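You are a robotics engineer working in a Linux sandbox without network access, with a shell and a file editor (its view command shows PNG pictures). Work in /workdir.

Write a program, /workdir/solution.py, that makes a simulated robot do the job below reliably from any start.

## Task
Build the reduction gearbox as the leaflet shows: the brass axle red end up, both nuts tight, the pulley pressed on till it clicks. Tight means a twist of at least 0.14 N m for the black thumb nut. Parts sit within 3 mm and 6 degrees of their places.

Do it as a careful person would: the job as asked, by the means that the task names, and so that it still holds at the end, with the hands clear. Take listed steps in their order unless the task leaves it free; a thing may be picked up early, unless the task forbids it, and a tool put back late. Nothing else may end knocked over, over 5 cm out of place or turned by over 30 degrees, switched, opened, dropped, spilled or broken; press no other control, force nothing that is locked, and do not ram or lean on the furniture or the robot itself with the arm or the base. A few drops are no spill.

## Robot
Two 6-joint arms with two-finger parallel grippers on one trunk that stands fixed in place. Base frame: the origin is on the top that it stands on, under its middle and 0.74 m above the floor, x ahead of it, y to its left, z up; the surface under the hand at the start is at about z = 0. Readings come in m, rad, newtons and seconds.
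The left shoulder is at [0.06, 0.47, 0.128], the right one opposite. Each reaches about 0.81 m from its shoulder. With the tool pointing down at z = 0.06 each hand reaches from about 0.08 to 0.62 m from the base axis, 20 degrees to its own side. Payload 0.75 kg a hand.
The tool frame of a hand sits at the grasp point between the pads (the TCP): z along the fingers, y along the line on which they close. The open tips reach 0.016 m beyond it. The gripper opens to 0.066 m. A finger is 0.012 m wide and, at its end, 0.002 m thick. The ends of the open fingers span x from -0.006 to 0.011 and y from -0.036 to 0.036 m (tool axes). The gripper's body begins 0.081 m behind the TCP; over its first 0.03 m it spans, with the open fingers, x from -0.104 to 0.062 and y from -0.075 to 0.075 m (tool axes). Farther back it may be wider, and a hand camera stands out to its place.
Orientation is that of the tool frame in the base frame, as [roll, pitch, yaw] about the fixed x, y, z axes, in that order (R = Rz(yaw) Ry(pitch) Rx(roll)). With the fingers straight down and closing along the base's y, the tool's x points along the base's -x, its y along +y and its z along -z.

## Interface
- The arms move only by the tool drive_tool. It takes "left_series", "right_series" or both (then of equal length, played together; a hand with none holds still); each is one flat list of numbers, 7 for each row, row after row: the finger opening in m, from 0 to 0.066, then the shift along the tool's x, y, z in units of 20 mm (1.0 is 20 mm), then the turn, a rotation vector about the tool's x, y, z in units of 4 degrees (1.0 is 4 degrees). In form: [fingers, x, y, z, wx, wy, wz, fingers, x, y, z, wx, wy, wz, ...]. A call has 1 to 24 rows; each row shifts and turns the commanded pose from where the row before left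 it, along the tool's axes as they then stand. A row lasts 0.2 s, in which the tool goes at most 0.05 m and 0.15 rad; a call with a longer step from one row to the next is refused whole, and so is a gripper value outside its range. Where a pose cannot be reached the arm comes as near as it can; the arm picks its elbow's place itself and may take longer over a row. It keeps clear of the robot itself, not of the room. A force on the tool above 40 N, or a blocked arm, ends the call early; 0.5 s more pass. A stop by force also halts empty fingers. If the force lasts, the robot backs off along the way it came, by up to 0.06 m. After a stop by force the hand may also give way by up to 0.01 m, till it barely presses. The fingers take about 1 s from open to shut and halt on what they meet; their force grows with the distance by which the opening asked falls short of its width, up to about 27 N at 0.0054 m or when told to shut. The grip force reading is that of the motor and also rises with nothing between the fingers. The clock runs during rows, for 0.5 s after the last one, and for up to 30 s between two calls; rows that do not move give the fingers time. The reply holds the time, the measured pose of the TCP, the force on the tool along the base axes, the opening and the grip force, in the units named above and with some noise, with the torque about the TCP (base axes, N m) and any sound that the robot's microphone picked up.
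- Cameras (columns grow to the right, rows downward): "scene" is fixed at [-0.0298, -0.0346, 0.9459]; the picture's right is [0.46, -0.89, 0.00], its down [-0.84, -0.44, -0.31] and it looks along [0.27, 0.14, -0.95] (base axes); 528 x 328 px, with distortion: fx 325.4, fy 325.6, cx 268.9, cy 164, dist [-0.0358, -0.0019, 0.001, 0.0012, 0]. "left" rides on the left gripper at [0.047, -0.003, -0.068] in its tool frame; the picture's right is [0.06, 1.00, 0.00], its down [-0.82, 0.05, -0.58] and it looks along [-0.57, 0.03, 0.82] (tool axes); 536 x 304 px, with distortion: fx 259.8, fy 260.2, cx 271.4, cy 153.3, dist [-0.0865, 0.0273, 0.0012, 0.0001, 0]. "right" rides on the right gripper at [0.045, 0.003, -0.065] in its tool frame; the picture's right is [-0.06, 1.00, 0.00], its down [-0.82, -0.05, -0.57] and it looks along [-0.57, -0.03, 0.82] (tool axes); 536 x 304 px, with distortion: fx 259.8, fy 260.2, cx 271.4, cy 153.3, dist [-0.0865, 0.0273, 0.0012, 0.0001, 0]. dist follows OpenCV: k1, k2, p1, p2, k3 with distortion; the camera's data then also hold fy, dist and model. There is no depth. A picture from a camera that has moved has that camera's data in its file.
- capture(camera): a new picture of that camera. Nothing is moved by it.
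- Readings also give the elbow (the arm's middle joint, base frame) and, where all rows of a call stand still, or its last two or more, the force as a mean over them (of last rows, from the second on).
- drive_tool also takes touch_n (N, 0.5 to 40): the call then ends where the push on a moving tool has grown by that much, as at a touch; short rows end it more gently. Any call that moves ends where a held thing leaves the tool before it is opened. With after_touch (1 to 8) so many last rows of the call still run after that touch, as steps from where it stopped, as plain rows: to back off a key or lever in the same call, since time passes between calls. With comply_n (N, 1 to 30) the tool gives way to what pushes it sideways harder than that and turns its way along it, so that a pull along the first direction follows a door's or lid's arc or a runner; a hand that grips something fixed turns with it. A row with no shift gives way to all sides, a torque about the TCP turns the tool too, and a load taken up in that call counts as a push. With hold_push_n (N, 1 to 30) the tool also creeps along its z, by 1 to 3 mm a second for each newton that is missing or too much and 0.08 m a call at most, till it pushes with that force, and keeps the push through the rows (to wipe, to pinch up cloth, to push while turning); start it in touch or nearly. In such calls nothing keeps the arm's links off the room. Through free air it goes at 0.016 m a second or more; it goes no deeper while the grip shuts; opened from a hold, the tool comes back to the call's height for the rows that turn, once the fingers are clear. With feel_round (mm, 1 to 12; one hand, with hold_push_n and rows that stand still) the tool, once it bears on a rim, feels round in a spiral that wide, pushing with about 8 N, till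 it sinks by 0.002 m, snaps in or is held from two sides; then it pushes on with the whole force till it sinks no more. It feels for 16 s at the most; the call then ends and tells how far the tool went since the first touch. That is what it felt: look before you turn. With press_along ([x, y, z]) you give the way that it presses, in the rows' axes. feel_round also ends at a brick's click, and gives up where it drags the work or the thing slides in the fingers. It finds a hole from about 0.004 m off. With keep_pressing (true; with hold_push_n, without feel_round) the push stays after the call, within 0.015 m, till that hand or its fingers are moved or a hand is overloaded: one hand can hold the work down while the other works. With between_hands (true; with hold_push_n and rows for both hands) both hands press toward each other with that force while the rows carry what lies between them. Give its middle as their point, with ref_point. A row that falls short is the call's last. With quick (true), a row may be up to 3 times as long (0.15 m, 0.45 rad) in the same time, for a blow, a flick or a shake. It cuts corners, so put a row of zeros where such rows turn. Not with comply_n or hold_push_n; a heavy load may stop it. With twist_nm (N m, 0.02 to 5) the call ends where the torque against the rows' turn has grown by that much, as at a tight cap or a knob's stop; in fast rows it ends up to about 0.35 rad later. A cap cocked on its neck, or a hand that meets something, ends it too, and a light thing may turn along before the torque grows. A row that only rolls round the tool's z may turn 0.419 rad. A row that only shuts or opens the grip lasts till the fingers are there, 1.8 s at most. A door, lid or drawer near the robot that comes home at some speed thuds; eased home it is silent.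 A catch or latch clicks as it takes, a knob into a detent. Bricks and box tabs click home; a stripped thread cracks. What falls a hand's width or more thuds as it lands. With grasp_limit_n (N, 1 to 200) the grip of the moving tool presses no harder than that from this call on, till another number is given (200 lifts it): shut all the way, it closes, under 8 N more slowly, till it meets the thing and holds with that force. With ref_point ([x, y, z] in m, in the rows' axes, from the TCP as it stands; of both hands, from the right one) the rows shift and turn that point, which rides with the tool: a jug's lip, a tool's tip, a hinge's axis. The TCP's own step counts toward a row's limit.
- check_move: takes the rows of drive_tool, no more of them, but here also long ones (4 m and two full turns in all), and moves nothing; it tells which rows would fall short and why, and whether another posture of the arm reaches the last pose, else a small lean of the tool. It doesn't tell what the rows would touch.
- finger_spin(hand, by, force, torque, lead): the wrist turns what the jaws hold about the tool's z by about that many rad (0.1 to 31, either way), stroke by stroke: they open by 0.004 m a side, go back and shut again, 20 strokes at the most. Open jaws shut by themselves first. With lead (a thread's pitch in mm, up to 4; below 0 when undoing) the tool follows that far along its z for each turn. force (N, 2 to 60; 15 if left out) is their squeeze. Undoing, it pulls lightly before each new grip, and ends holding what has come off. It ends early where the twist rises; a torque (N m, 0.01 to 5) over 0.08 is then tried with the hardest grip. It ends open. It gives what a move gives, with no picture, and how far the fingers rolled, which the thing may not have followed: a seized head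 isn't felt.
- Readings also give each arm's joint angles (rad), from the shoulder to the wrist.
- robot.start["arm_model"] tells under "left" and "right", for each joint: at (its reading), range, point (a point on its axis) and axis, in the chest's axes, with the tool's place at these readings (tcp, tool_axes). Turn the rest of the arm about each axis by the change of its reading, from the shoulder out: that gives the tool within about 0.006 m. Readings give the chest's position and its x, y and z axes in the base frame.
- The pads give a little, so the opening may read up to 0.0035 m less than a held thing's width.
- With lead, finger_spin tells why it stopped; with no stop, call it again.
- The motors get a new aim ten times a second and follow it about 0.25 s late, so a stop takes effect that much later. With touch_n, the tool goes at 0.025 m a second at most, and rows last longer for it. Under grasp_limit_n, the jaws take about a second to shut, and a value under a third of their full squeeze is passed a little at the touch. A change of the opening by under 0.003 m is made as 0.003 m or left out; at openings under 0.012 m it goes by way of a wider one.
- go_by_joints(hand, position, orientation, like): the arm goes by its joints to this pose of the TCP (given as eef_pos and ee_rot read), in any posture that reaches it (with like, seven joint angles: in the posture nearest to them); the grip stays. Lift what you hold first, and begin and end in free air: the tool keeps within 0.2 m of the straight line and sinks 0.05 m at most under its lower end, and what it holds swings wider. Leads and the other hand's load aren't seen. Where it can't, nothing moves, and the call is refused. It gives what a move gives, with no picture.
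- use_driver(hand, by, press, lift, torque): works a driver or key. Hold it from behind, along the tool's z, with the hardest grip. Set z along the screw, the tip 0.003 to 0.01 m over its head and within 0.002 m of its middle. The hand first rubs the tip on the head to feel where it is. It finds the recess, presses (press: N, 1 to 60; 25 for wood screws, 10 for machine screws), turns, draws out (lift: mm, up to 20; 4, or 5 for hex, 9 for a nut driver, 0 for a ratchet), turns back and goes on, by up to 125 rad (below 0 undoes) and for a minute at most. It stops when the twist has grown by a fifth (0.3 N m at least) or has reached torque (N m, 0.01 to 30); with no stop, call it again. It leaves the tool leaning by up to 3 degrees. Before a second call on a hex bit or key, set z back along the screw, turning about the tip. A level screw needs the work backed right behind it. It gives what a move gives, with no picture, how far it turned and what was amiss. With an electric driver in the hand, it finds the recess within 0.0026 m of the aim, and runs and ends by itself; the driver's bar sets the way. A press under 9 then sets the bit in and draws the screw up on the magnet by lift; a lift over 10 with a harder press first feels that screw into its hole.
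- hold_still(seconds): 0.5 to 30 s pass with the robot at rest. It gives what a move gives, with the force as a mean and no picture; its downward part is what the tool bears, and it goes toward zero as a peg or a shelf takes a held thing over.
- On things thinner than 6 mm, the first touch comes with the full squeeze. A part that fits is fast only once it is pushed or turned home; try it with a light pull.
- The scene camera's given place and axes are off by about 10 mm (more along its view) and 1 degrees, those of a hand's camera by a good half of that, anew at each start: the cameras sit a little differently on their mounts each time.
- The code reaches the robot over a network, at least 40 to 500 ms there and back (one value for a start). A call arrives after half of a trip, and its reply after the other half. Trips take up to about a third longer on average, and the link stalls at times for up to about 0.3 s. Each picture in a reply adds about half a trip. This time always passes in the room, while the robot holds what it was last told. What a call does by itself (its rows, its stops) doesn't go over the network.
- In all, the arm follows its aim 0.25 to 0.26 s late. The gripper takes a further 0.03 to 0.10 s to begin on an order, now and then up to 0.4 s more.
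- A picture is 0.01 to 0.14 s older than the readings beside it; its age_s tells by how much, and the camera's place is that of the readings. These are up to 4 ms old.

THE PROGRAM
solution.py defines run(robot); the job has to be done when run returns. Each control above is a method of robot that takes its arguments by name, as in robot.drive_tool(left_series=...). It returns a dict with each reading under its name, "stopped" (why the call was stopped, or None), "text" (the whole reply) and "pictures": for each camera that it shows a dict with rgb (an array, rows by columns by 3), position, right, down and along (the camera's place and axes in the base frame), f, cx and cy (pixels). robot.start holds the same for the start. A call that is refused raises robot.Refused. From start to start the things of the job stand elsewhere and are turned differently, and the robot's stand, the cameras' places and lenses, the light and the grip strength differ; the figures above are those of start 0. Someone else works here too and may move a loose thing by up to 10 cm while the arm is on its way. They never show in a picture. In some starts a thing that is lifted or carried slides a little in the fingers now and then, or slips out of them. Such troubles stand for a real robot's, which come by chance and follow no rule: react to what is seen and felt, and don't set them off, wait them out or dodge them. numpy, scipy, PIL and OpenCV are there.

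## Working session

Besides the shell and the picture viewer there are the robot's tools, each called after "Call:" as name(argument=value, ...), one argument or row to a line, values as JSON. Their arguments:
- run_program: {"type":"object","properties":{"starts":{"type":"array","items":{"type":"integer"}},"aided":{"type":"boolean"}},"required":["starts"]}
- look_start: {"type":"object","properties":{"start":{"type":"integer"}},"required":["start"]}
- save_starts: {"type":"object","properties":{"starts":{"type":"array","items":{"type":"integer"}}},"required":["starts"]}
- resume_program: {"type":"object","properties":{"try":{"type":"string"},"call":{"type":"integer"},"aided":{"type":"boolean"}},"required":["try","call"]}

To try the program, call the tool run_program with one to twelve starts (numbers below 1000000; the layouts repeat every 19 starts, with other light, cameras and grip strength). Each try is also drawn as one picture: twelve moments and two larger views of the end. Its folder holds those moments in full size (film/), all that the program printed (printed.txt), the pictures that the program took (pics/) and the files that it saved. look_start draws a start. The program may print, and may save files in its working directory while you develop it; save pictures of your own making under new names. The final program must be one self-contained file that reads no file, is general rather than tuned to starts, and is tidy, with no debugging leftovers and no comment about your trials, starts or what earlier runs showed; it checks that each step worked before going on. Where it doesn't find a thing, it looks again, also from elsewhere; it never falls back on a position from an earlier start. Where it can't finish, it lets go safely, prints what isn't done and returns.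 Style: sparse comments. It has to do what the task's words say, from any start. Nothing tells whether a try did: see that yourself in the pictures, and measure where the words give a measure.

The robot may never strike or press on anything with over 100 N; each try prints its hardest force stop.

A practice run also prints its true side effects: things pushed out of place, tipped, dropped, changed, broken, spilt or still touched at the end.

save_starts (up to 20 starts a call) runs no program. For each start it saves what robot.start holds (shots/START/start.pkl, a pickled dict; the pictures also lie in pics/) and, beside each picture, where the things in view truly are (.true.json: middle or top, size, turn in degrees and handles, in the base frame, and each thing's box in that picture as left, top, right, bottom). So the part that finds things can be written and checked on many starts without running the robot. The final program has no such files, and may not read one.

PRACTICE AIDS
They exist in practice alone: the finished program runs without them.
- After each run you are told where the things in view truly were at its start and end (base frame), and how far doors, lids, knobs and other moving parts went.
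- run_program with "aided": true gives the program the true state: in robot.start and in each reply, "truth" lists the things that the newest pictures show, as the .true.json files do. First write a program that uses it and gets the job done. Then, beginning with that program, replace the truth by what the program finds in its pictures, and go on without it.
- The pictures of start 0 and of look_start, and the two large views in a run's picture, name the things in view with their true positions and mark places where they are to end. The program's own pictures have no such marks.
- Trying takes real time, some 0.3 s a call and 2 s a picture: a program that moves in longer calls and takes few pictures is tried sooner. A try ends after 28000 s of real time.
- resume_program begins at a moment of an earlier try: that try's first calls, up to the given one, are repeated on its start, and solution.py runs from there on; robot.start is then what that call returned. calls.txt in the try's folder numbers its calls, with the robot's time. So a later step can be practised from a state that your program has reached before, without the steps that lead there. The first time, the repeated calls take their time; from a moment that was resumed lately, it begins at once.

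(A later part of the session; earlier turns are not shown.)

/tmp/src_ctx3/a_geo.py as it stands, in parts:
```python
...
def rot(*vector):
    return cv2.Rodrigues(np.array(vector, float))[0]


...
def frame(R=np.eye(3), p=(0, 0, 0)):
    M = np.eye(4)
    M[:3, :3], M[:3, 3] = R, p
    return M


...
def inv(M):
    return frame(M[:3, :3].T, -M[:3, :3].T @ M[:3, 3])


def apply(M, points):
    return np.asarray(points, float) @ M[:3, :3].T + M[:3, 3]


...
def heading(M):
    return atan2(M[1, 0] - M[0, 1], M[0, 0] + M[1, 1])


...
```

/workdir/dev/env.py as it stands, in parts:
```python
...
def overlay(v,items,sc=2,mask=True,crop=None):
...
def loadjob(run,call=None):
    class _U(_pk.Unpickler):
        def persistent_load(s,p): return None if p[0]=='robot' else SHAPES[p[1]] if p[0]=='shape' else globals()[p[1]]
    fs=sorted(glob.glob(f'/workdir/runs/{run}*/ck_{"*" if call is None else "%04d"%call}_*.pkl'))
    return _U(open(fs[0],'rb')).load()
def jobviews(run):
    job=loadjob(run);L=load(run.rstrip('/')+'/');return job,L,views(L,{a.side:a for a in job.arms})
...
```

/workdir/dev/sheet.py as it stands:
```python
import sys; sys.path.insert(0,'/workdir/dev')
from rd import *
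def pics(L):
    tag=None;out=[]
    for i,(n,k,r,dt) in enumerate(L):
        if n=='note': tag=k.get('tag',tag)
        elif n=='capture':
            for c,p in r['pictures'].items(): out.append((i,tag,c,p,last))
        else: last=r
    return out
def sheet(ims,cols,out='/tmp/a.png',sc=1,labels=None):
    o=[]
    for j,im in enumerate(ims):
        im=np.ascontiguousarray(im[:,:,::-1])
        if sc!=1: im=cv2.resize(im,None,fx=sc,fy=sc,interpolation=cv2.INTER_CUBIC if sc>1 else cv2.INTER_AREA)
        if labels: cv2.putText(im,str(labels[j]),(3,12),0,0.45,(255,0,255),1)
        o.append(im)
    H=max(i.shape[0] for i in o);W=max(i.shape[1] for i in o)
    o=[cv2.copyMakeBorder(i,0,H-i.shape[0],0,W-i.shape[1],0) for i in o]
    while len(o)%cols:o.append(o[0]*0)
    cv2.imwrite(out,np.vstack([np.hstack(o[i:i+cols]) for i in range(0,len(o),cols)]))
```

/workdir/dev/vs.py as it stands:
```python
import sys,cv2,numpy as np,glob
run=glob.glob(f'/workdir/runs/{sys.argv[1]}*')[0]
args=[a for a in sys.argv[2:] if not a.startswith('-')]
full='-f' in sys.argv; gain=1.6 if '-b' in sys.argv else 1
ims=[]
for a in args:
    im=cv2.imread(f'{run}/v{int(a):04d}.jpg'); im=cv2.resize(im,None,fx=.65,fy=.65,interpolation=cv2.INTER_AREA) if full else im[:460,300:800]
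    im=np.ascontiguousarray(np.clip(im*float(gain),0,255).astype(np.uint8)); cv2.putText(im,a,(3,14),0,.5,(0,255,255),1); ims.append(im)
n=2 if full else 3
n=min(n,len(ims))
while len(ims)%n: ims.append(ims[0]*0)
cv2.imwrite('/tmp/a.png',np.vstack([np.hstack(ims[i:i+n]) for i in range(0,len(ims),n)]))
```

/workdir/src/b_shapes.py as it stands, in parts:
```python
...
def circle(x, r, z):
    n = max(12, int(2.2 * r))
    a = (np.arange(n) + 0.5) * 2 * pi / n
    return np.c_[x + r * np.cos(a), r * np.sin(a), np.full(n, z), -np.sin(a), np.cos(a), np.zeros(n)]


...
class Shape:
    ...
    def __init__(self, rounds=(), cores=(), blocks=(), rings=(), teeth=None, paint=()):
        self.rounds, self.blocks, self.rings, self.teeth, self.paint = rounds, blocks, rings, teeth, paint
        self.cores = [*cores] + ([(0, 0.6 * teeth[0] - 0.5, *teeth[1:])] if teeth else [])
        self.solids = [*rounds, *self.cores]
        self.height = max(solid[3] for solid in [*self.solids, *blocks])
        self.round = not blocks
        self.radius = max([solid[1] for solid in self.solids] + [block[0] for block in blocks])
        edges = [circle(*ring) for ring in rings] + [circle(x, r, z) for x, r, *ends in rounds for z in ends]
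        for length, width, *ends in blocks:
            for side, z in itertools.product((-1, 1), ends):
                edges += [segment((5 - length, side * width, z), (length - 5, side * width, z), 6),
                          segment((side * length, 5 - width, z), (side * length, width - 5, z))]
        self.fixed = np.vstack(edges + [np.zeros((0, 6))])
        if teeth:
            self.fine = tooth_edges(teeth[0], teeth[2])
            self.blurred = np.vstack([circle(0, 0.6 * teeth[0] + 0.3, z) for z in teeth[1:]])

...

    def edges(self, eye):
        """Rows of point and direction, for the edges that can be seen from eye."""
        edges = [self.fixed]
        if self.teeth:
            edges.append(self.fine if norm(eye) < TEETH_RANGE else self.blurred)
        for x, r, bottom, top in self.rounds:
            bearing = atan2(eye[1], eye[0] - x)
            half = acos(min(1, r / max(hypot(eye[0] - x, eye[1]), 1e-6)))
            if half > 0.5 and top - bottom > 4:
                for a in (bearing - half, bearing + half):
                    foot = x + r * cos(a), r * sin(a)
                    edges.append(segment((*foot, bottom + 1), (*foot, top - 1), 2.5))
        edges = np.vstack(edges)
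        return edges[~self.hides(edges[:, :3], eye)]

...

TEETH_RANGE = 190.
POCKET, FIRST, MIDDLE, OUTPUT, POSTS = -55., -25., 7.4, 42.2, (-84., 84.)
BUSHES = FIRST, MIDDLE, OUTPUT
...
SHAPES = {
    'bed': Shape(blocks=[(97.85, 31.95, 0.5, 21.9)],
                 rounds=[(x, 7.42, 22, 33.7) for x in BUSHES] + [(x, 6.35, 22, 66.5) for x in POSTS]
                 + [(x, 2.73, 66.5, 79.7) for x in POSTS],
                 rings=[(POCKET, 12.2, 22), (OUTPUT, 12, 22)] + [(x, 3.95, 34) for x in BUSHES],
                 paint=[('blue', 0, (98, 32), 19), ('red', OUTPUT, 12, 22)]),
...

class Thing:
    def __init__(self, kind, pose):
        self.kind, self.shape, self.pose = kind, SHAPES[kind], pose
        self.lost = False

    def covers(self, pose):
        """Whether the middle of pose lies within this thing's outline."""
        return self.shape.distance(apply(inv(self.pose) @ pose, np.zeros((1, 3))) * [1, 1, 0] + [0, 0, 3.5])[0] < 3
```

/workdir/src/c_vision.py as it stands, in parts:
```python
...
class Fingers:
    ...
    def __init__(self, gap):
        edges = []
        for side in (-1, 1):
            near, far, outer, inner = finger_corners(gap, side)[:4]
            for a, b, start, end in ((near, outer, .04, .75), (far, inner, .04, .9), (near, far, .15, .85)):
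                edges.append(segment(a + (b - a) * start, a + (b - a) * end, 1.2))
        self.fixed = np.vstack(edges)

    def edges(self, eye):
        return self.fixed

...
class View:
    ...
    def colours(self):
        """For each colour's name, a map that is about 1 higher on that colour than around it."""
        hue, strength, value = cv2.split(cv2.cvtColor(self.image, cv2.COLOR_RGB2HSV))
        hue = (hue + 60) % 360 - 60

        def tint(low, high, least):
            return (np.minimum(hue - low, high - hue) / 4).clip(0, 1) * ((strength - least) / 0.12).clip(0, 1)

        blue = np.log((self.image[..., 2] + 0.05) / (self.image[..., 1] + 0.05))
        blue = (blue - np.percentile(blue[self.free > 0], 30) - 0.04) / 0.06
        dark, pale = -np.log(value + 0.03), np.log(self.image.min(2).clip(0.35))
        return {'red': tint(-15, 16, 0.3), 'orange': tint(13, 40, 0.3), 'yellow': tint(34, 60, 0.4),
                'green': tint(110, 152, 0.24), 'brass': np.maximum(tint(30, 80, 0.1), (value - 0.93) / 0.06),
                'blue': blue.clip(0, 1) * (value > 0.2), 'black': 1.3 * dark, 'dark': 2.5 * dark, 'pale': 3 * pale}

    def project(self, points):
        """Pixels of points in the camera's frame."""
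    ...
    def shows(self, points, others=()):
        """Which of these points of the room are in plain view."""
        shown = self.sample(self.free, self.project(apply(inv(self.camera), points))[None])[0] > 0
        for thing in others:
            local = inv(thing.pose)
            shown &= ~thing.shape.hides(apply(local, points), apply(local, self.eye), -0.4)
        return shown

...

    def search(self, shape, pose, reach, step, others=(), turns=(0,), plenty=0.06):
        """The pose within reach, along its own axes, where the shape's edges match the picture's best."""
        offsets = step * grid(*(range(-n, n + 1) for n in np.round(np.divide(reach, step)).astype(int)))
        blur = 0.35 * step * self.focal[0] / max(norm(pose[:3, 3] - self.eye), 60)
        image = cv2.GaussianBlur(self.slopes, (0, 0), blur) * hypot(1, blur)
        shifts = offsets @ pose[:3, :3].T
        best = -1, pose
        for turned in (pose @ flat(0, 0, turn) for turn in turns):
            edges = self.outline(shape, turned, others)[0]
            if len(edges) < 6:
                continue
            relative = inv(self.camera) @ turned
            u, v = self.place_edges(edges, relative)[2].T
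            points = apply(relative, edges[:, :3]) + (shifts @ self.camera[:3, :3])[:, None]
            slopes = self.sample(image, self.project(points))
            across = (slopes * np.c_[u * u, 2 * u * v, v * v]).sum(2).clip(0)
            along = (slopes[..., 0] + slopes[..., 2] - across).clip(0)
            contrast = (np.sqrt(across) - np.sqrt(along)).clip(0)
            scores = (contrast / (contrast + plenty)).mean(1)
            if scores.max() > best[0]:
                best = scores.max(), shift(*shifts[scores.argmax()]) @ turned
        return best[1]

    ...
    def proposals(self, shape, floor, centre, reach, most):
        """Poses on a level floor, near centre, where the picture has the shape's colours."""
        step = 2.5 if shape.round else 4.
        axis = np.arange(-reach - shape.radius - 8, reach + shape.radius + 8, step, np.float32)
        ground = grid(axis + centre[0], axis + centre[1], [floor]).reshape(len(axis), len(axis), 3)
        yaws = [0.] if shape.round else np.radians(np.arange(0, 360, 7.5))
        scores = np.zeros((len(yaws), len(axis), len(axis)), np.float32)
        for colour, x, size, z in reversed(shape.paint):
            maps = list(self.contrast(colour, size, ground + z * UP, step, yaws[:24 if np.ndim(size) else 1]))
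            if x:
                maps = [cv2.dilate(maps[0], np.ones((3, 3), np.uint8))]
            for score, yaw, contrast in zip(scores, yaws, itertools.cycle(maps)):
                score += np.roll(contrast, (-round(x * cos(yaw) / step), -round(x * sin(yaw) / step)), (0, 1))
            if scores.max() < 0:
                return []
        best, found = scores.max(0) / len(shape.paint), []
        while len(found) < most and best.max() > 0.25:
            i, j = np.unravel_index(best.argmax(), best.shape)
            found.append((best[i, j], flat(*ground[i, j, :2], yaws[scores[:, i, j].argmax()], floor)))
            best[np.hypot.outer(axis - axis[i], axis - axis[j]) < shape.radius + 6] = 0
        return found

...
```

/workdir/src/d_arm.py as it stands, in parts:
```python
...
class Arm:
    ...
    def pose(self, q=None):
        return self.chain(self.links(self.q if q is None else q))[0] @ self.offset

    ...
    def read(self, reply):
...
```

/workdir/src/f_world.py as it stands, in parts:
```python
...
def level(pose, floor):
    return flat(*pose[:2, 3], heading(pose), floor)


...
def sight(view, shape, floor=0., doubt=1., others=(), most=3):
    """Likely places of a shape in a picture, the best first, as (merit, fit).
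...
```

```bash
cd /workdir && grep -h "span\|plan Step(kind='thumb" runs/025_start{1,12,13}/printed.txt | cut -c1-150; awk -F'[][]' '$2>=535 && $2<=567' runs/025_start13/printed.txt | grep "held\|sees\|shut" | cut -c1-170;echo; awk -F'[][]' '$2>=497 && $2<=560' runs/025_start1/printed.txt | grep -v "hover\|settled" | cut -c1-170
```

```text
[564] === plan Step(kind='thumb nut', x=-84.0, seat=73, mouth=81) 0.72 left [-0.8  0.3  2.   0.   0.9 -0.1]
[581] span (np.float64(-2.9), np.float64(2.9000000000000052))
[656] === plan Step(kind='thumb nut', x=84.0, seat=73, mouth=81) 1.92 right [1.2 0.5 1.6 0.  1.  0.9]
[673] span (np.float64(-1.0999999999999983), np.float64(-0.1999999999999975))
[944] === plan Step(kind='thumb nut', x=84.0, seat=73, mouth=81) 2.54 right [ 1.   0.4  1.5  0.   1.2 -0.4]
[494] === plan Step(kind='thumb nut', x=-84.0, seat=73, mouth=81) 2.76 right [1.  0.8 1.  0.  1.3 0.5]
[511] span (np.float64(-2.9), np.float64(2.9000000000000052))
[585] === plan Step(kind='thumb nut', x=84.0, seat=73, mouth=81) 0.83 left [-1.1  0.3  1.9 -0.   0.9 -0.1]
[602] span (np.float64(-2.9), np.float64(2.9000000000000052))
[532] === plan Step(kind='thumb nut', x=-84.0, seat=73, mouth=81) 0.85 right [ 1.4  0.5  1.6 -0.   1.1 -0. ]
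[548] span (np.float64(-1.4999999999999987), np.float64(-0.5999999999999979))
[826] === plan Step(kind='thumb nut', x=-84.0, seat=73, mouth=81) 1.78 right [ 0.9  0.5  1.3 -0.   1.4 -1. ]
[843] === plan Step(kind='thumb nut', x=-84.0, seat=73, mouth=81) 0.18 left [-0.9  0.2  2.1 -0.   0.9 -0.2]
[865] === plan Step(kind='thumb nut', x=-84.0, seat=73, mouth=81) 1.26 right [ 1.2  0.6  1.4 -0.   1.2  1.4]
[884] span (np.float64(-2.9), np.float64(2.9000000000000052))
[936] span (np.float64(-2.9), np.float64(2.9000000000000052))
[988] span (np.float64(-2.9), np.float64(2.9000000000000052))
[1044] span (np.float64(-1.9999999999999991), np.float64(-0.1999999999999975))
[535] sees thumb nut 0.83 1.00 [ 0.1  0.3  0.5  0.1 -0.   0. ] in tool [  1.3   1.3 131.9] true [143, -22] foot 0 tilt 0
[538] sees thumb nut 0.91 1.00 [-0.1  0.1  0.9  0.1 -0.   0. ] in tool [ 1.2  1.6 39.2] true [143, -22] foot 0 tilt 0
[540] sees thumb nut 0.88 1.00 [ 0.2  0.   0.9 -0.   0.   0. ] in tool [-1.   1.  25.7] true [143, -22] foot 0 tilt 0
[542] sees thumb nut 0.88 1.00 [-0. -0.  1.  0. -0.  0.] in tool [ 0.3 -0.4 18.7] true [143, -22] foot 0 tilt 0
[543] shut 20.30 30.20 [-0.1 -0.  -0.1]
[545] held 20.30 0.92 0.65 moved [-0.5 -0.1 -0.4] up [ 0.1 -0.1] est [144.5 -18.8  28.3] true [142, -22] foot 27 tilt 0
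[548] held 20.30 0.92 0.65 moved [-0.  0. -0.] up [ 0.3 -0.1] est [323.3 -85.4 153.4] true [320, -90] foot 151 tilt 5
[550] held 20.30 0.90 0.65 moved [-0. -0.  0.] up [ 0.3 -0. ] est [340.  -81.1 126.5] true [336, -85] foot 125 tilt 0
[552] held 20.30 0.92 0.65 moved [ 0.  0. -0.] up [0.1 0. ] est [342.3 -79.8  97. ] true [338, -84] foot 96 tilt 1
[554] held 20.30 0.91 0.65 moved [ 0. -0. -0.] up [0.1 0.1] est [342.2 -77.5  88. ] true [338, -82] foot 87 tilt 1
[561] held 20.50 0.85 0.68 moved [ 0.7 -0.1  0.2] up [ 5. -0.] est [343.1 -79.   81. ] true [339, -84] foot 79 tilt 5
[567] held 20.50 0.93 0.66 moved [1.  0.4 1. ] up [5.5 0.2] est [343.1 -79.6  81.1] true [339, -84] foot 79 tilt 0

[497] sees bridge plate 0.92 0.74 [-0.2 -0.   0.6 -0.1  0.3  0. ] in tool [ 7.2  0.5 33.7] true [415, 50] foot 12 tilt 0
[499] sees bridge plate 0.91 0.76 [ 0.   0.1  0.8 -0.1  0.2 -0. ] in tool [ 4.8  0.7 23.4] true [415, 50] foot 12 tilt 0
[503] sees bridge plate 0.91 0.76 [-0.3 -0.1  0.7 -0.1  0.3  0. ] in tool [ 1.2  1.7 14.9] true [415, 50] foot 12 tilt 0
[504] shut 23.40 32.60 [-1.1  1.1  0.1]
[506] held 23.40 0.80 0.74 moved [ 0.1 -0.1  0. ] up [-7.9 -0.3] est [409.4  48.8  42.3] true [413, 51] foot 41 tilt 0
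[509] held 23.40 0.83 0.74 moved [-0.  0. -0.] up [-7.9 -0.3] est [283.9  -3.6 153.5] true [289, -3] foot 148 tilt 3
[509] bed 0.52 0.36 [-1.3  3.7 -0.1 -0.1  0.1  0.3] at [308.5 -12.3  -0.1] true [311, -11] foot 0 tilt 0
[511]   candidate bed 0.10 0.45 [317.2  54.9] true [311, -11] foot 0 tilt 0
[511] search bed true [311, -11] foot 0 tilt 0
[513] search bed true [311, -11] foot 0 tilt 0
[515] search bed true [311, -11] foot 0 tilt 0
[517] search bed true [311, -11] foot 0 tilt 0
[519]   candidate bed 0.17 0.41 [547.4  12.7] true [311, -11] foot 0 tilt 0
[519] search bed true [311, -11] foot 0 tilt 0
[519] TROUBLE the bed was not found 
[522] held 23.40 0.85 0.74 moved [ 0.1 -0.   0. ] up [-7.9 -0.4] est [288.8  -1.5 157.7] true [294, 0] foot 153 tilt 3
[522] bed 0.64 0.43 [ 0.5 -2.5  0.3 -0.   0.4 -1.5] at [306.  -12.8   0.3] true [311, -11] foot 0 tilt 0
[524] held 23.40 0.78 0.74 moved [ 0.  0. -0.] up [-7.9 -0.4] est [307.3 -13.6 134.2] true [312, -12] foot 133 tilt 0
[524] bed 0.49 0.03 [-0.3  5.4  0.   0.2  0.  -1.4] at [311.3 -12.6   0. ] true [311, -11] foot 0 tilt 0
[526] held 23.40 0.87 0.73 moved [ 0. -0. -0.] up [-7.9 -0.5] est [309.5 -14.8 105. ] true [314, -14] foot 103 tilt 0
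[526] bed 0.41 0.03 [ 0.1 -0.7  0.  -0.1 -0.   0.3] at [310.6 -12.7   0. ] true [311, -11] foot 0 tilt 0
[528] held 23.40 0.84 0.73 moved [-0.1  0.   0.1] up [-7.9 -0.5] est [311.4 -14.1  92.2] true [316, -13] foot 91 tilt 0
[528] bed 0.32 0.02 [-0.2  1.2 -0.   0.1  0.  -0.2] at [311.8 -12.5   0. ] true [311, -11] foot 0 tilt 0
[528] TROUBLE the bed is not where it was 
[531] held 23.40 0.83 0.74 moved [-0.  0. -0.] up [-7.9 -0.6] est [290.   -0.8 155.8] true [295, 1] foot 150 tilt 3
[531] bed 0.71 0.36 [ 0.3 -4.5  0.5 -0.1  0.3  1. ] at [306.1 -12.9   0.5] true [311, -11] foot 0 tilt 0
[533] held 23.40 0.83 0.73 moved [ 0.1  0.  -0.1] up [-7.9 -0.6] est [304.8 -13.3 132.7] true [309, -12] foot 132 tilt 0
[533] bed 0.37 0.03 [-0.   0.3 -0.   0.   0.   0.8] at [306.4 -12.9  -0. ] true [311, -11] foot 0 tilt 0
[533] TROUBLE the bed is not where it was 
[536] held 23.40 0.83 0.73 moved [-0.1  0.   0.1] up [-7.9 -0.6] est [285.6  -1.3 155.8] true [291, 0] foot 151 tilt 2
[536] bed 0.71 0.37 [-0.3 -0.   0.4 -0.1  0.1 -0. ] at [306.1 -12.6   0.4] true [311, -11] foot 0 tilt 0
[538] held 23.40 0.83 0.73 moved [ 0.1 -0.  -0.2] up [-8.  -0.6] est [305.9 -13.4 132.4] true [310, -13] foot 131 tilt 0
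[538] bed 0.43 0.03 [-0.2  4.5  0.   0.2  0.   0. ] at [310.6 -12.4   0. ] true [311, -11] foot 0 tilt 0
[540] held 23.40 0.85 0.73 moved [-0.1  0.   0.2] up [-7.9 -0.6] est [309.9 -12.4 102.3] true [314, -11] foot 101 tilt 0
[540] bed 0.42 0.03 [ 0.2 -0.8  0.  -0.1 -0.   0.3] at [309.8 -12.6   0.1] true [311, -11] foot 0 tilt 0
[542] held 23.40 0.84 0.73 moved [ 0.  -0.  -0.1] up [-7.9 -0.6] est [311.8 -15.1  94.7] true [316, -14] foot 93 tilt 1
[542] bed 0.38 0.03 [-0.  -0.2 -0.  -0.  -0.   0.2] at [309.6 -12.6   0.1] true [311, -11] foot 0 tilt 0
[542] TROUBLE the bed is not where it was 
[545] held 23.40 0.84 0.74 moved [-0.1  0.   0.1] up [-7.9 -0.7] est [289.3  -2.5 153.5] true [294, -1] foot 148 tilt 3
[545] bed 0.69 0.38 [ 0.1 -3.8  0.5  0.   0.3 -0.3] at [306.  -12.7   0.5] true [311, -11] foot 0 tilt 0
[547] held 23.40 0.83 0.73 moved [ 0.2 -0.  -0.1] up [-8.  -0.7] est [305.8 -13.4 133.2] true [310, -12] foot 132 tilt 1
[547] bed 0.42 0.03 [-0.   0.7  0.   0.   0.  -0.2] at [306.8 -12.6   0. ] true [311, -11] foot 0 tilt 0
[549] held 23.40 0.85 0.73 moved [-0.1 -0.   0.1] up [-7.9 -0.7] est [305.9 -14.4 102.9] true [310, -13] foot 101 tilt 1
[549] bed 0.48 0.03 [ 0.  -0.2  0.  -0.  -0.  -0. ] at [306.6 -12.7   0. ] true [311, -11] foot 0 tilt 0
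[551] held 23.40 0.85 0.73 moved [-0.1  0.   0.2] up [-7.8 -0.7] est [304.8 -12.8  94.6] true [309, -12] foot 94 tilt 1
[551] bed 0.70 0.04 [-0.2  0.   0.4  0.  -0.  -0.1] at [306.6 -12.5   0.4] true [311, -11] foot 0 tilt 0
[553]   down 0.00 [ 1.8 -1.3  0.8] [ 0.8 -1.4 -0.5] 
[554]   down -2.50 [-1.3 -1.8 -3.4] [-2.1  2.2 -1.5] 
[555]   down -5.00 [ 0.7 -0.6 -5.1] [ 1.4 -2.5 -1. ] 
[556] lower 10.91 [-0.1 -0.1 12. ] [ 0.1  0.2 -1.2] 
[557] lower 5.91 [0.2 0.3 5.6] [ 0.5 -1.1 -0.4] 
[558] lower 0.91 [0.2 0.5 0.7] [ 0.9 -2.9  1.4] 
[559] lower -2 [0.2 0.6 0.6] [ 0.  -1.2  2.3] 
[560] held 23.40 0.71 0.74 moved [-0.2 -0.  -0.1] up [-8.4 -0.7] est [306.5 -13.8  68. ] true [311, -12] foot 67 tilt 0
[560] bed 0.65 0.30 [ 0.4 -0.1  0.   0.2  0.1 -0.4] at [306.5 -13.    0.4] true [311, -11] foot 0 tilt 0
[560] lowered [-0.2  0.8  0.6]
```

```bash
cd /workdir && cat > /tmp/e.py <<'E'
exec(open('/workdir/dev/env.py').read())
ims=[];lab=[]
for run,P,rng in (('025_start0',(159,-6,3),(152,300)),('025_start9',(204,235,3),(301,400)),('025_start2',(286,-83,25),(290,430))):
    job,L,V=jobviews(run);n=0
    for i,v in V.items():
        if rng[0]<i<rng[1] and v.shows(np.array([P],float))[0] and n<4:
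            u=v.project(apply(inv(v.camera),P))
            if 30<u[0]<500 and 30<u[1]<270: ims.append(overlay(v,[],3,False,(np.array(P,float),150)));lab.append(f'{run[4:]} {i}');n+=1
sheet(ims,4,labels=lab)
E
python /tmp/e.py
```

```text
(no output)
```

View /tmp/a.png

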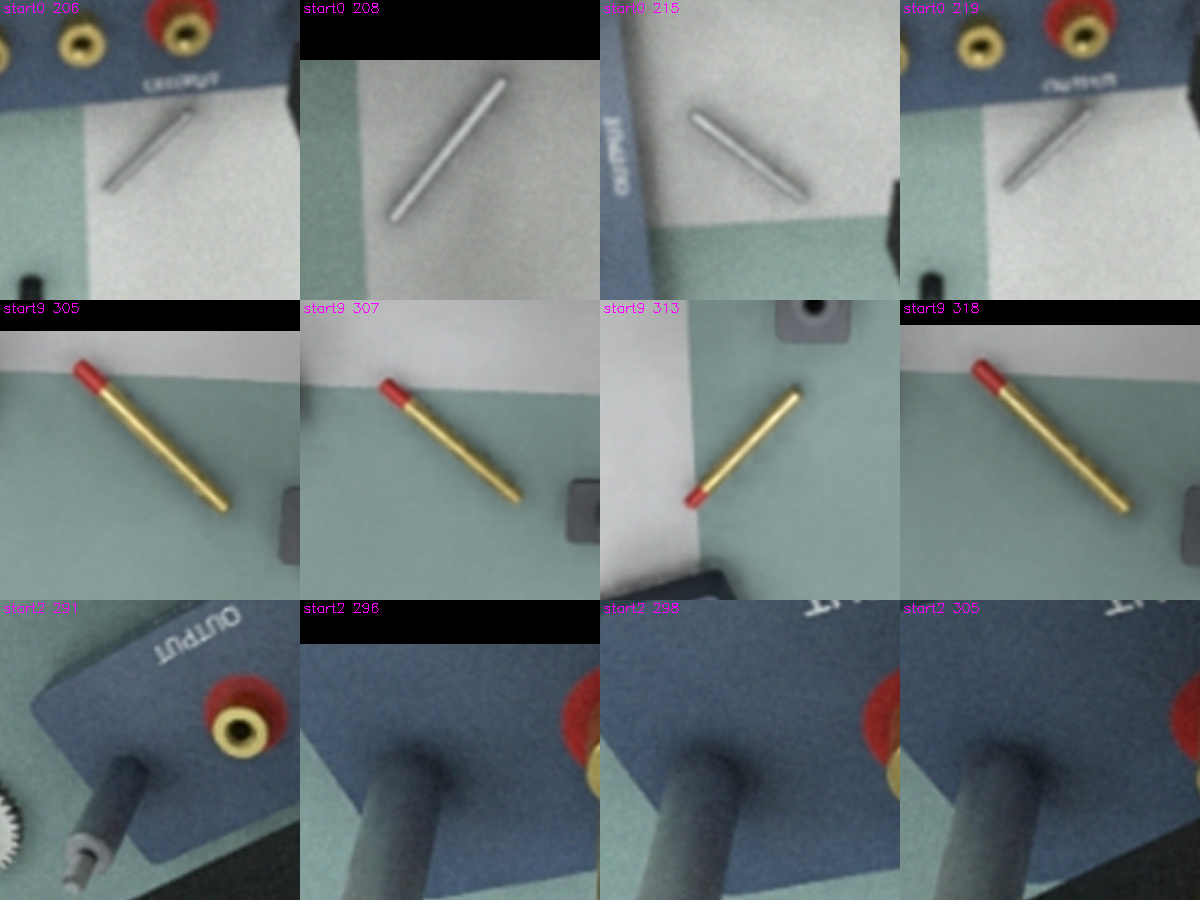

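```bash
cd /workdir && cat > /tmp/h.py <<'E'
import re,glob,numpy as np
for f in sorted(glob.glob('/workdir/runs/025_start*/printed.txt')):
    side=None;o=[];first=False
    for l in open(f):
        m=re.search(r"kind='([a-z ]+)'.*\) \S+ (left|right)",l)
        if m: kind,side=m.groups();first=True
        m=re.search(r'^\[(\d+)\] bed (\S+) (\S+) \[(.*?)\] at \[(.*?)\] true \[(.*?)\]',l)
        if m and first:
            e=np.array(m.group(5).split(),float)[:2]-np.array(m.group(6).split(','),float);first=False
            o.append(f"{side[0]}:{e[0]:.0f},{e[1]:.0f}({m.group(2)[1:]})")
    print(f.split('/')[-2][4:],' '.join(o))
E
python /tmp/h.py; grep calib runs/025_start1/printed.txt; python dev/vs.py 025_start1 509 522 -f
```

```text
start0 l:2,-1(.83) l:2,-1(.81)
start1 l:-5,-2(.79) l:-5,-2(.77) l:-5,-2(.78) l:-5,-2(.74) r:-5,-2(.70) l:-5,-2(.74) l:-5,-2(.71) l:-5,-2(.68) l:-5,-2(.71) l:-2,-1(.52) l:-5,-2(.64) r:-6,-2(.63)
start10 
start12 l:-2,2(.83) l:-2,3(.84) l:-2,3(.81) l:-2,3(.80) l:-2,3(.77) l:-2,2(.79) r:-2,2(.75) l:-2,3(.73) l:-2,3(.74) l:-2,2(.65) r:-2,2(.70) l:-1,1(.65) r:-1,1(.67)
start13 r:2,4(.77) l:3,4(.81) l:3,4(.83) l:2,5(.82) l:3,5(.80) l:3,4(.77) r:3,5(.71) l:3,4(.81) l:3,5(.79) l:3,4(.73) r:2,4(.66) r:3,4(.62)
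start2 l:-1,-0(.78) l:-0,0(.75) l:-0,0(.74) l:-0,-1(.73) l:-0,-0(.67) l:-0,-0(.69) r:-1,-1(.63)
start3 l:-5,0(.88) l:-5,0(.86) l:-5,0(.85) l:-4,0(.84) r:-4,1(.77) r:-4,1(.77) r:-4,1(.77) l:-4,1(.80) l:-5,0(.82) l:-5,1(.68)
start4 
start5 l:2,2(.87) l:2,2(.84) l:1,2(.82) l:2,2(.81) l:1,2(.81) l:2,3(.77) r:1,2(.76) l:2,3(.78) l:2,2(.81) l:2,2(.69)
start7 l:-4,-0(.83) l:-4,-0(.85) l:-4,-0(.83) l:-4,-0(.83) l:-4,-0(.82) r:-4,-1(.70) l:-4,-0(.81) l:-4,-0(.81) l:-4,-0(.81) l:-6,-0(.55)
start8 l:4,-1(.79) l:4,-1(.77) l:4,-1(.75) l:4,-1(.75) l:4,-1(.75) l:4,-1(.71) l:4,-1(.72) l:4,-1(.74) l:4,-0(.69) l:4,-1(.74)
start9 l:-2,0(.79) l:-2,0(.78) l:-2,0(.75)
[71] calib right [ 0.5  0.2 -0.5 -1.8  1.9  2.8  0.   0.  -0.   0.  -0.  -0. ] [ 0.  -0.2 -1.3 -0.2 -0.2  0. ]
[71] calib left [ 0.   0.2 -0.6 -0.6  1.5  1.7  0.   0.   0.   0.2  0.1 -0. ] [ 0.7 -0.  -1.2  0.1 -0.1  0. ][ WARN:0@0.008] global loadsave.cpp:275 findDecoder imread_('/workdir/runs/025_start12/v0509.jpg'): can't open/read file: check file path/integrity
Traceback (most recent call last):
  File "/workdir/dev/vs.py", line 7, in <module>
    im=cv2.imread(f'{run}/v{int(a):04d}.jpg'); im=cv2.resize(im,None,fx=.65,fy=.65,interpolation=cv2.INTER_AREA) if full else im[:460,300:800]
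                                                  ~~~~~~~~~~^^^^^^^^^^^^^^^^^^^^^^^^^^^^^^^^^^^^^^^^^^^^^^^^^^^^
cv2.error: OpenCV(4.12.0) /io/opencv/modules/imgproc/src/resize.cpp:4208: error: (-215:Assertion failed) !ssize.empty() in function 'resize'
```

View /tmp/a.png

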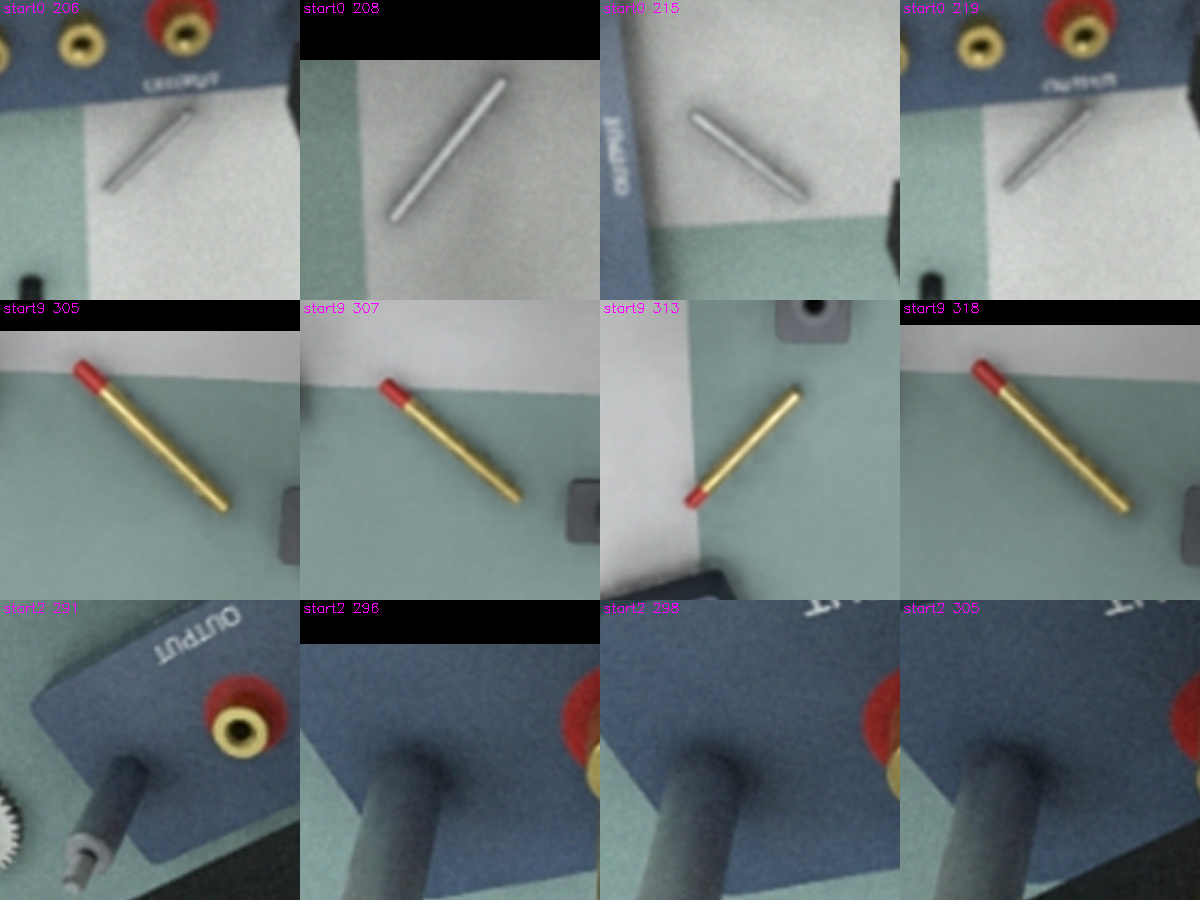

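```bash
cd /workdir && cp -r src /workdir/dev/src_025 && sed -i "s#run=glob.glob(f'/workdir/runs/{sys.argv\[1\]}\*')\[0\]#run=f'/workdir/runs/{sys.argv[1]}'#" dev/vs.py && sed -i "s#runs/{run}\*/ck_#runs/{run}/ck_#" dev/env.py && python - <<'E'
import re
p='/workdir/src/b_shapes.py'; s=open(p).read()
s=s.replace("""        self.fixed = np.vstack(edges + [np.zeros((0, 6))])
""","""        self.fixed = np.vstack(edges)
        self.hull = np.vstack(edges + [circle(x, r, z) for x, r, *ends in self.cores for z in ends])[::2, :3]
        self.rest = np.eye(4)
""")
s=s.replace("""TEETH_RANGE = 190.
""",'''class Tipped:
    """A round part that lies on its side with its top toward +x, or upside down; rest is its upright frame."""

    def __init__(self, upright, paint, upside_down=False):
        self.upright, self.paint, self.round = upright, paint, upside_down
        if upside_down:
            self.rest = frame(rot(pi, 0, 0), (0, 0, upright.height))
            self.radius, self.height, self.teeth = upright.radius, upright.height, upright.teeth
        else:
            self.rest = frame(rot(0, pi / 2, 0), (-upright.height / 2, 0, upright.radius))
            self.radius, self.height, self.teeth = max(upright.radius, upright.height / 2), 2 * upright.radius, None
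        self.hull = apply(self.rest, upright.hull)

    def edges(self, eye):
        edges = self.upright.edges(apply(inv(self.rest), eye), self.round)
        return np.c_[apply(self.rest, edges[:, :3]), edges[:, 3:] @ self.rest[:3, :3].T]

    def hides(self, points, eye, slack=0.3):
        return self.upright.hides(apply(inv(self.rest), points), apply(inv(self.rest), eye), slack)

    def distance(self, points):
        return self.upright.distance(apply(inv(self.rest), points))


TEETH_RANGE = 190.
''')
s=s.replace("""    def edges(self, eye):
        \"\"\"Rows of point and direction, for the edges that can be seen from eye.\"\"\"
        edges = [self.fixed]
        if self.teeth:
            edges.append(self.fine if norm(eye) < TEETH_RANGE else self.blurred)""","""    def edges(self, eye, fine=True):
        \"\"\"Rows of point and direction, for the edges that can be seen from eye.\"\"\"
        edges = [self.fixed]
        if self.teeth:
            edges.append(self.fine if fine and norm(eye) < TEETH_RANGE else self.blurred)""")
i=s.index("class Thing:")
s=s[:i].rstrip('\n')+'''
SHAPES.update({'lying ' + kind: Tipped(SHAPES[kind], paint) for kind, paint in {
    'motor': [('odd', -4, (14, 11), 14), ('brass', 14, 6, 14)],
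    'steel axle': [('odd', 0, (27, 3.5), 3)],
    'brass axle': [('odd', 0, (33, 3.5), 3), ('red', 28, 4, 3)],
    'long collar': [('black', 0, (9, 6.5), 7)],
    'short collar': [('orange', 0, (5, 6.5), 7)],
    'thumb nut': [('black', 0, (6, 11), 11)],
    'pulley': [('red', 0, (8, 17), 17)]}.items()})


class Thing:
    """Something on the table. Its form is its kind, with a word in front where it does not stand upright."""

    def __init__(self, kind, pose):
        self.kind = kind
        self.become(kind, pose)

    def become(self, form, pose):
        self.form, self.shape, self.pose, self.lost = form, SHAPES[form], pose, False

    def covers(self, pose):
        """Whether the middle of pose lies within this thing's outline, on the same level."""
        return self.shape.distance(apply(inv(self.pose) @ pose, [[0, 0, 3.5]]))[0] < 3
'''
open(p,'w').write(s)

p='/workdir/src/c_vision.py'; s=open(p).read()
s=s.replace("""        return {'red': tint(-15, 16, 0.3),""","""        odd = abs(np.log((self.image + 0.05) / (cv2.medianBlur(self.rgb, 25) / np.float32(255) + 0.05))).max(2)
        return {'odd': (odd / 0.2).clip(0, 1), 'red': tint(-15, 16, 0.3),""")
s=s.replace("""'red': tint(-15, 16, 0.3), 'orange': tint(13, 40, 0.3), 'yellow': tint(34, 60, 0.4),
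                'green': tint(110, 152, 0.24), 'brass': np.maximum(tint(30, 80, 0.1), (value - 0.93) / 0.06),
                'blue': blue.clip(0, 1) * (value > 0.2), 'black'""","""'red': tint(-15, 16, 0.3), 'orange': tint(13, 40, 0.3),
                'yellow': tint(34, 60, 0.4), 'green': tint(110, 152, 0.24), 'blue': blue.clip(0, 1) * (value > 0.2),
                'brass': np.maximum(tint(30, 80, 0.1), (value - 0.93) / 0.06),
                'black'""")
s=s.replace("""    def search(self, shape, pose, reach, step, others=(), turns=(0,), plenty=0.06):
        \"\"\"The pose within reach, along its own axes, where the shape's edges match the picture's best.\"\"\"""",
"""    def search(self, shape, pose, reach, step, others=(), turns=(0,), plenty=0.06, axes=None):
        \"\"\"The pose within reach, along its own or other axes, where the shape's edges match the picture's best.\"\"\"""")
s=s.replace("shifts = offsets @ pose[:3, :3].T","shifts = offsets @ (pose if axes is None else axes)[:3, :3].T")
s=s.replace("step = 2.5 if shape.round else 4.","step = 2.5 if shape.radius < 40 else 4.")
open(p,'w').write(s)
E
cat > /tmp/e.py <<'E'
exec(open('/workdir/dev/env.py').read())
import time
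for run,P,rng,form in (('025_start0',(159,-6,3),(152,235),'lying steel axle'),('025_start9',(204,235,3),(301,330),'lying brass axle')):
    job,L,V=jobviews(run)
    for i,v in V.items():
        if rng[0]<i<rng[1]:
            t=time.time();S=sight(v,SHAPES[form],0,1.5,[],4)
            print(i,v.shows(np.array([P],float))[0],[(round(m,2),round(f.support,2),f.pose[:2,3].round().tolist(),round(np.degrees(heading(f.pose)))) for m,f in S],'%.1f'%(time.time()-t))
E
python /tmp/e.py 2>&1 | sed 's/np.float[0-9]*//g' | tail -60
```

```text
Traceback (most recent call last):
  File "/tmp/e.py", line 1, in <module>
    exec(open('/workdir/dev/env.py').read())
    ~~~~^^^^^^^^^^^^^^^^^^^^^^^^^^^^^^^^^^^^
  File "<string>", line 3, in <module>
  File "/workdir/src/f_world.py", line 83, in <module>
    TRUNK = Shape(cores=[(0, 52, 0, 110), (0, 18, 0, 900)])
  File "/workdir/src/b_shapes.py", line 49, in __init__
    self.fixed = np.vstack(edges)
                 ~~~~~~~~~^^^^^^^
ValueError: need at least one array to concatenate
```

```bash
cd /workdir && sed -i 's/self.fixed = np.vstack(edges)$/self.fixed = np.vstack(edges + [np.zeros((0, 6))])/' src/b_shapes.py && python /tmp/e.py 2>&1 | sed 's/np.float[0-9]*//g' | tail -60
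```

```text
156 False [((0.69), (0.78), [533.0, 118.0], 90), ((0.64), (0.64), [243.0, 225.0], 120), ((0.39), (0.44), [502.0, 71.0], 90), ((0.38), (0.42), [250.0, 159.0], 20)] 0.5
159 True [((0.63), (0.65), [157.0, -2.0], 48), ((0.46), (0.53), [240.0, 229.0], 115), ((0.37), (0.43), [210.0, 69.0], 92), ((0.34), (0.39), [245.0, 272.0], 136)] 0.5
161 False [((0.41), (0.5), [263.0, 266.0], 142), ((0.26), (0.35), [228.0, 304.0], 83), ((0.18), (0.23), [227.0, 273.0], 88)] 0.5
165 False [((0.31), (0.4), [260.0, 254.0], 136), ((0.27), (0.36), [423.0, 86.0], 116), ((0.24), (0.33), [242.0, 279.0], 6)] 0.5
168 False [((0.68), (0.76), [522.0, 330.0], 23), ((0.44), (0.44), [212.0, 61.0], 94), ((0.42), (0.48), [162.0, 3.0], 47), ((0.4), (0.46), [240.0, 229.0], 116)] 0.5
171 False [((0.64), (0.64), [263.0, -43.0], 3), ((0.47), (0.49), [126.0, -50.0], 3), ((0.45), (0.45), [198.0, -46.0], 3), ((0.37), (0.4), [166.0, -48.0], 3)] 0.5
174 False [((0.6), (0.69), [-22.0, -333.0], 29), ((0.51), (0.52), [404.0, -67.0], 98), ((0.28), (0.33), [55.0, -122.0], 20), ((0.26), (0.28), [258.0, -272.0], 98)] 0.5
176 False [((0.28), (0.32), [326.0, -111.0], 153), ((0.16), (0.18), [258.0, -286.0], 108), ((0.15), (0.16), [224.0, -291.0], 93)] 0.5
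178 False [((0.3), (0.34), [338.0, -126.0], 153), ((0.21), (0.23), [267.0, -329.0], 96)] 0.5
188 False [((0.42), (0.45), [381.0, -162.0], 140)] 0.5
191 False [((0.44), (0.5), [268.0, -342.0], 94), ((0.35), (0.37), [378.0, -158.0], 138), ((0.16), (0.17), [222.0, -293.0], 94)] 0.5
195 False [((0.54), (0.55), [408.0, -67.0], 91), ((0.48), (0.51), [359.0, -354.0], 114), ((0.37), (0.4), [224.0, -102.0], 94)] 0.5
198 True [((0.72), (0.72), [262.0, -42.0], 3), ((0.65), (0.67), [230.0, -44.0], 3), ((0.59), (0.61), [148.0, -49.0], 3), ((0.15), (0.16), [320.0, -279.0], 140)] 0.5
200 True [((0.58), (0.61), [160.0, -49.0], 3), ((0.47), (0.47), [124.0, -49.0], 3), ((0.45), (0.45), [219.0, -88.0], 109)] 0.5
204 False [((0.68), (0.69), [259.0, -38.0], 3), ((0.64), (0.73), [538.0, -122.0], 89), ((0.61), (0.61), [207.0, -41.0], 2), ((0.37), (0.39), [354.0, -354.0], 127)] 0.5
206 True [((0.73), (0.73), [266.0, -100.0], 3), ((0.62), (0.63), [214.0, -104.0], 3), ((0.55), (0.58), [190.0, -106.0], 3), ((0.46), (0.48), [125.0, -108.0], 3)] 0.5
208 True [((0.72), (0.78), [410.0, 3.0], 90), ((0.36), (0.41), [296.0, 147.0], 131), ((0.36), (0.39), [468.0, -12.0], 77), ((0.3), (0.33), [493.0, 22.0], 20)] 0.5
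213 True [((0.6), (0.65), [257.0, -38.0], 3), ((0.58), (0.61), [220.0, -40.0], 3), ((0.57), (0.65), [218.0, -354.0], 90), ((0.55), (0.59), [190.0, -42.0], 3)] 0.5
215 True [((0.69), (0.74), [258.0, -38.0], 3), ((0.62), (0.67), [218.0, -355.0], 91), ((0.6), (0.61), [214.0, -41.0], 3), ((0.39), (0.42), [278.0, 75.0], 38)] 0.5
217 False [((0.64), (0.66), [256.0, -38.0], 2), ((0.51), (0.52), [213.0, -40.0], 3), ((0.45), (0.5), [353.0, -352.0], 119), ((0.41), (0.46), [510.0, -130.0], 90)] 0.5
219 True [((0.68), (0.68), [252.0, -102.0], 3), ((0.56), (0.57), [217.0, -104.0], 3), ((0.51), (0.56), [276.0, -100.0], 3), ((0.5), (0.52), [125.0, -109.0], 2)] 0.5
221 True [((0.68), (0.74), [412.0, -2.0], 90), ((0.56), (0.62), [411.0, 68.0], 89), ((0.37), (0.4), [296.0, 148.0], 135), ((0.34), (0.38), [470.0, -11.0], 83)] 0.5
226 True [((0.54), (0.58), [191.0, -42.0], 3), ((0.53), (0.58), [257.0, -38.0], 3), ((0.51), (0.53), [226.0, -40.0], 3), ((0.36), (0.4), [254.0, 119.0], 131)] 0.5
228 True [((0.63), (0.67), [258.0, -38.0], 2), ((0.62), (0.63), [214.0, -40.0], 3), ((0.59), (0.64), [219.0, -354.0], 90), ((0.31), (0.33), [285.0, 70.0], 49)] 0.5
230 False [((0.61), (0.62), [210.0, -40.0], 2), ((0.58), (0.6), [255.0, -38.0], 3), ((0.49), (0.54), [359.0, -348.0], 125), ((0.42), (0.47), [508.0, 104.0], 90)] 0.5
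232 True [((0.71), (0.73), [266.0, -101.0], 3), ((0.68), (0.68), [243.0, -103.0], 3), ((0.64), (0.66), [212.0, -104.0], 3), ((0.45), (0.48), [126.0, -109.0], 3)] 0.5
234 True [((0.67), (0.74), [410.0, -2.0], 90), ((0.61), (0.67), [411.0, 69.0], 90), ((0.43), (0.48), [279.0, 114.0], 3), ((0.33), (0.36), [469.0, -13.0], 77)] 0.5
305 True [((0.55), (0.55), [201.0, 237.0], -131), ((0.46), (0.53), [192.0, 185.0], 112), ((0.26), (0.28), [230.0, 4.0], 104), ((0.24), (0.27), [201.0, 41.0], -42)] 0.5
307 True [((0.78), (0.78), [202.0, 236.0], -130), ((0.39), (0.44), [204.0, 55.0], -81), ((0.35), (0.38), [238.0, 5.0], 157), ((0.27), (0.31), [180.0, 196.0], 82)] 0.5
309 False [((0.34), (0.42), [349.0, 111.0], -145), ((0.21), (0.28), [363.0, 69.0], 178), ((0.21), (0.28), [323.0, 81.0], 48)] 0.5
311 False [((0.5), (0.61), [158.0, 234.0], -24), ((0.47), (0.5), [207.0, 229.0], -150), ((0.38), (0.42), [195.0, 186.0], 118), ((0.35), (0.42), [190.0, 25.0], 5)] 0.5
313 True [((0.86), (0.86), [201.0, 235.0], -130), ((0.49), (0.6), [204.0, 35.0], -58), ((0.35), (0.41), [191.0, 2.0], 14), ((0.3), (0.35), [178.0, 188.0], 80)] 0.5
318 True [((0.58), (0.58), [201.0, 237.0], -132), ((0.44), (0.52), [192.0, 185.0], 111), ((0.28), (0.32), [230.0, 3.0], 103), ((0.28), (0.32), [201.0, 41.0], -41)] 0.5
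320 True [((0.8), (0.8), [203.0, 236.0], -131), ((0.45), (0.51), [207.0, 56.0], -74), ((0.43), (0.47), [229.0, 3.0], 119), ((0.27), (0.31), [178.0, 194.0], 90)] 0.5
322 False [((0.41), (0.58), [583.0, 233.0], -4), ((0.33), (0.41), [345.0, 114.0], -135), ((0.14), (0.18), [326.0, 70.0], 93)] 0.5
324 False [((0.54), (0.58), [206.0, 230.0], -147), ((0.39), (0.47), [197.0, 41.0], -42), ((0.36), (0.4), [195.0, 186.0], 119), ((0.35), (0.42), [196.0, 8.0], 42)] 0.5
326 True [((0.83), (0.83), [201.0, 235.0], -131), ((0.47), (0.59), [205.0, 36.0], -58), ((0.36), (0.42), [191.0, 1.0], 15), ((0.27), (0.32), [178.0, 188.0], 80)] 0.5
```

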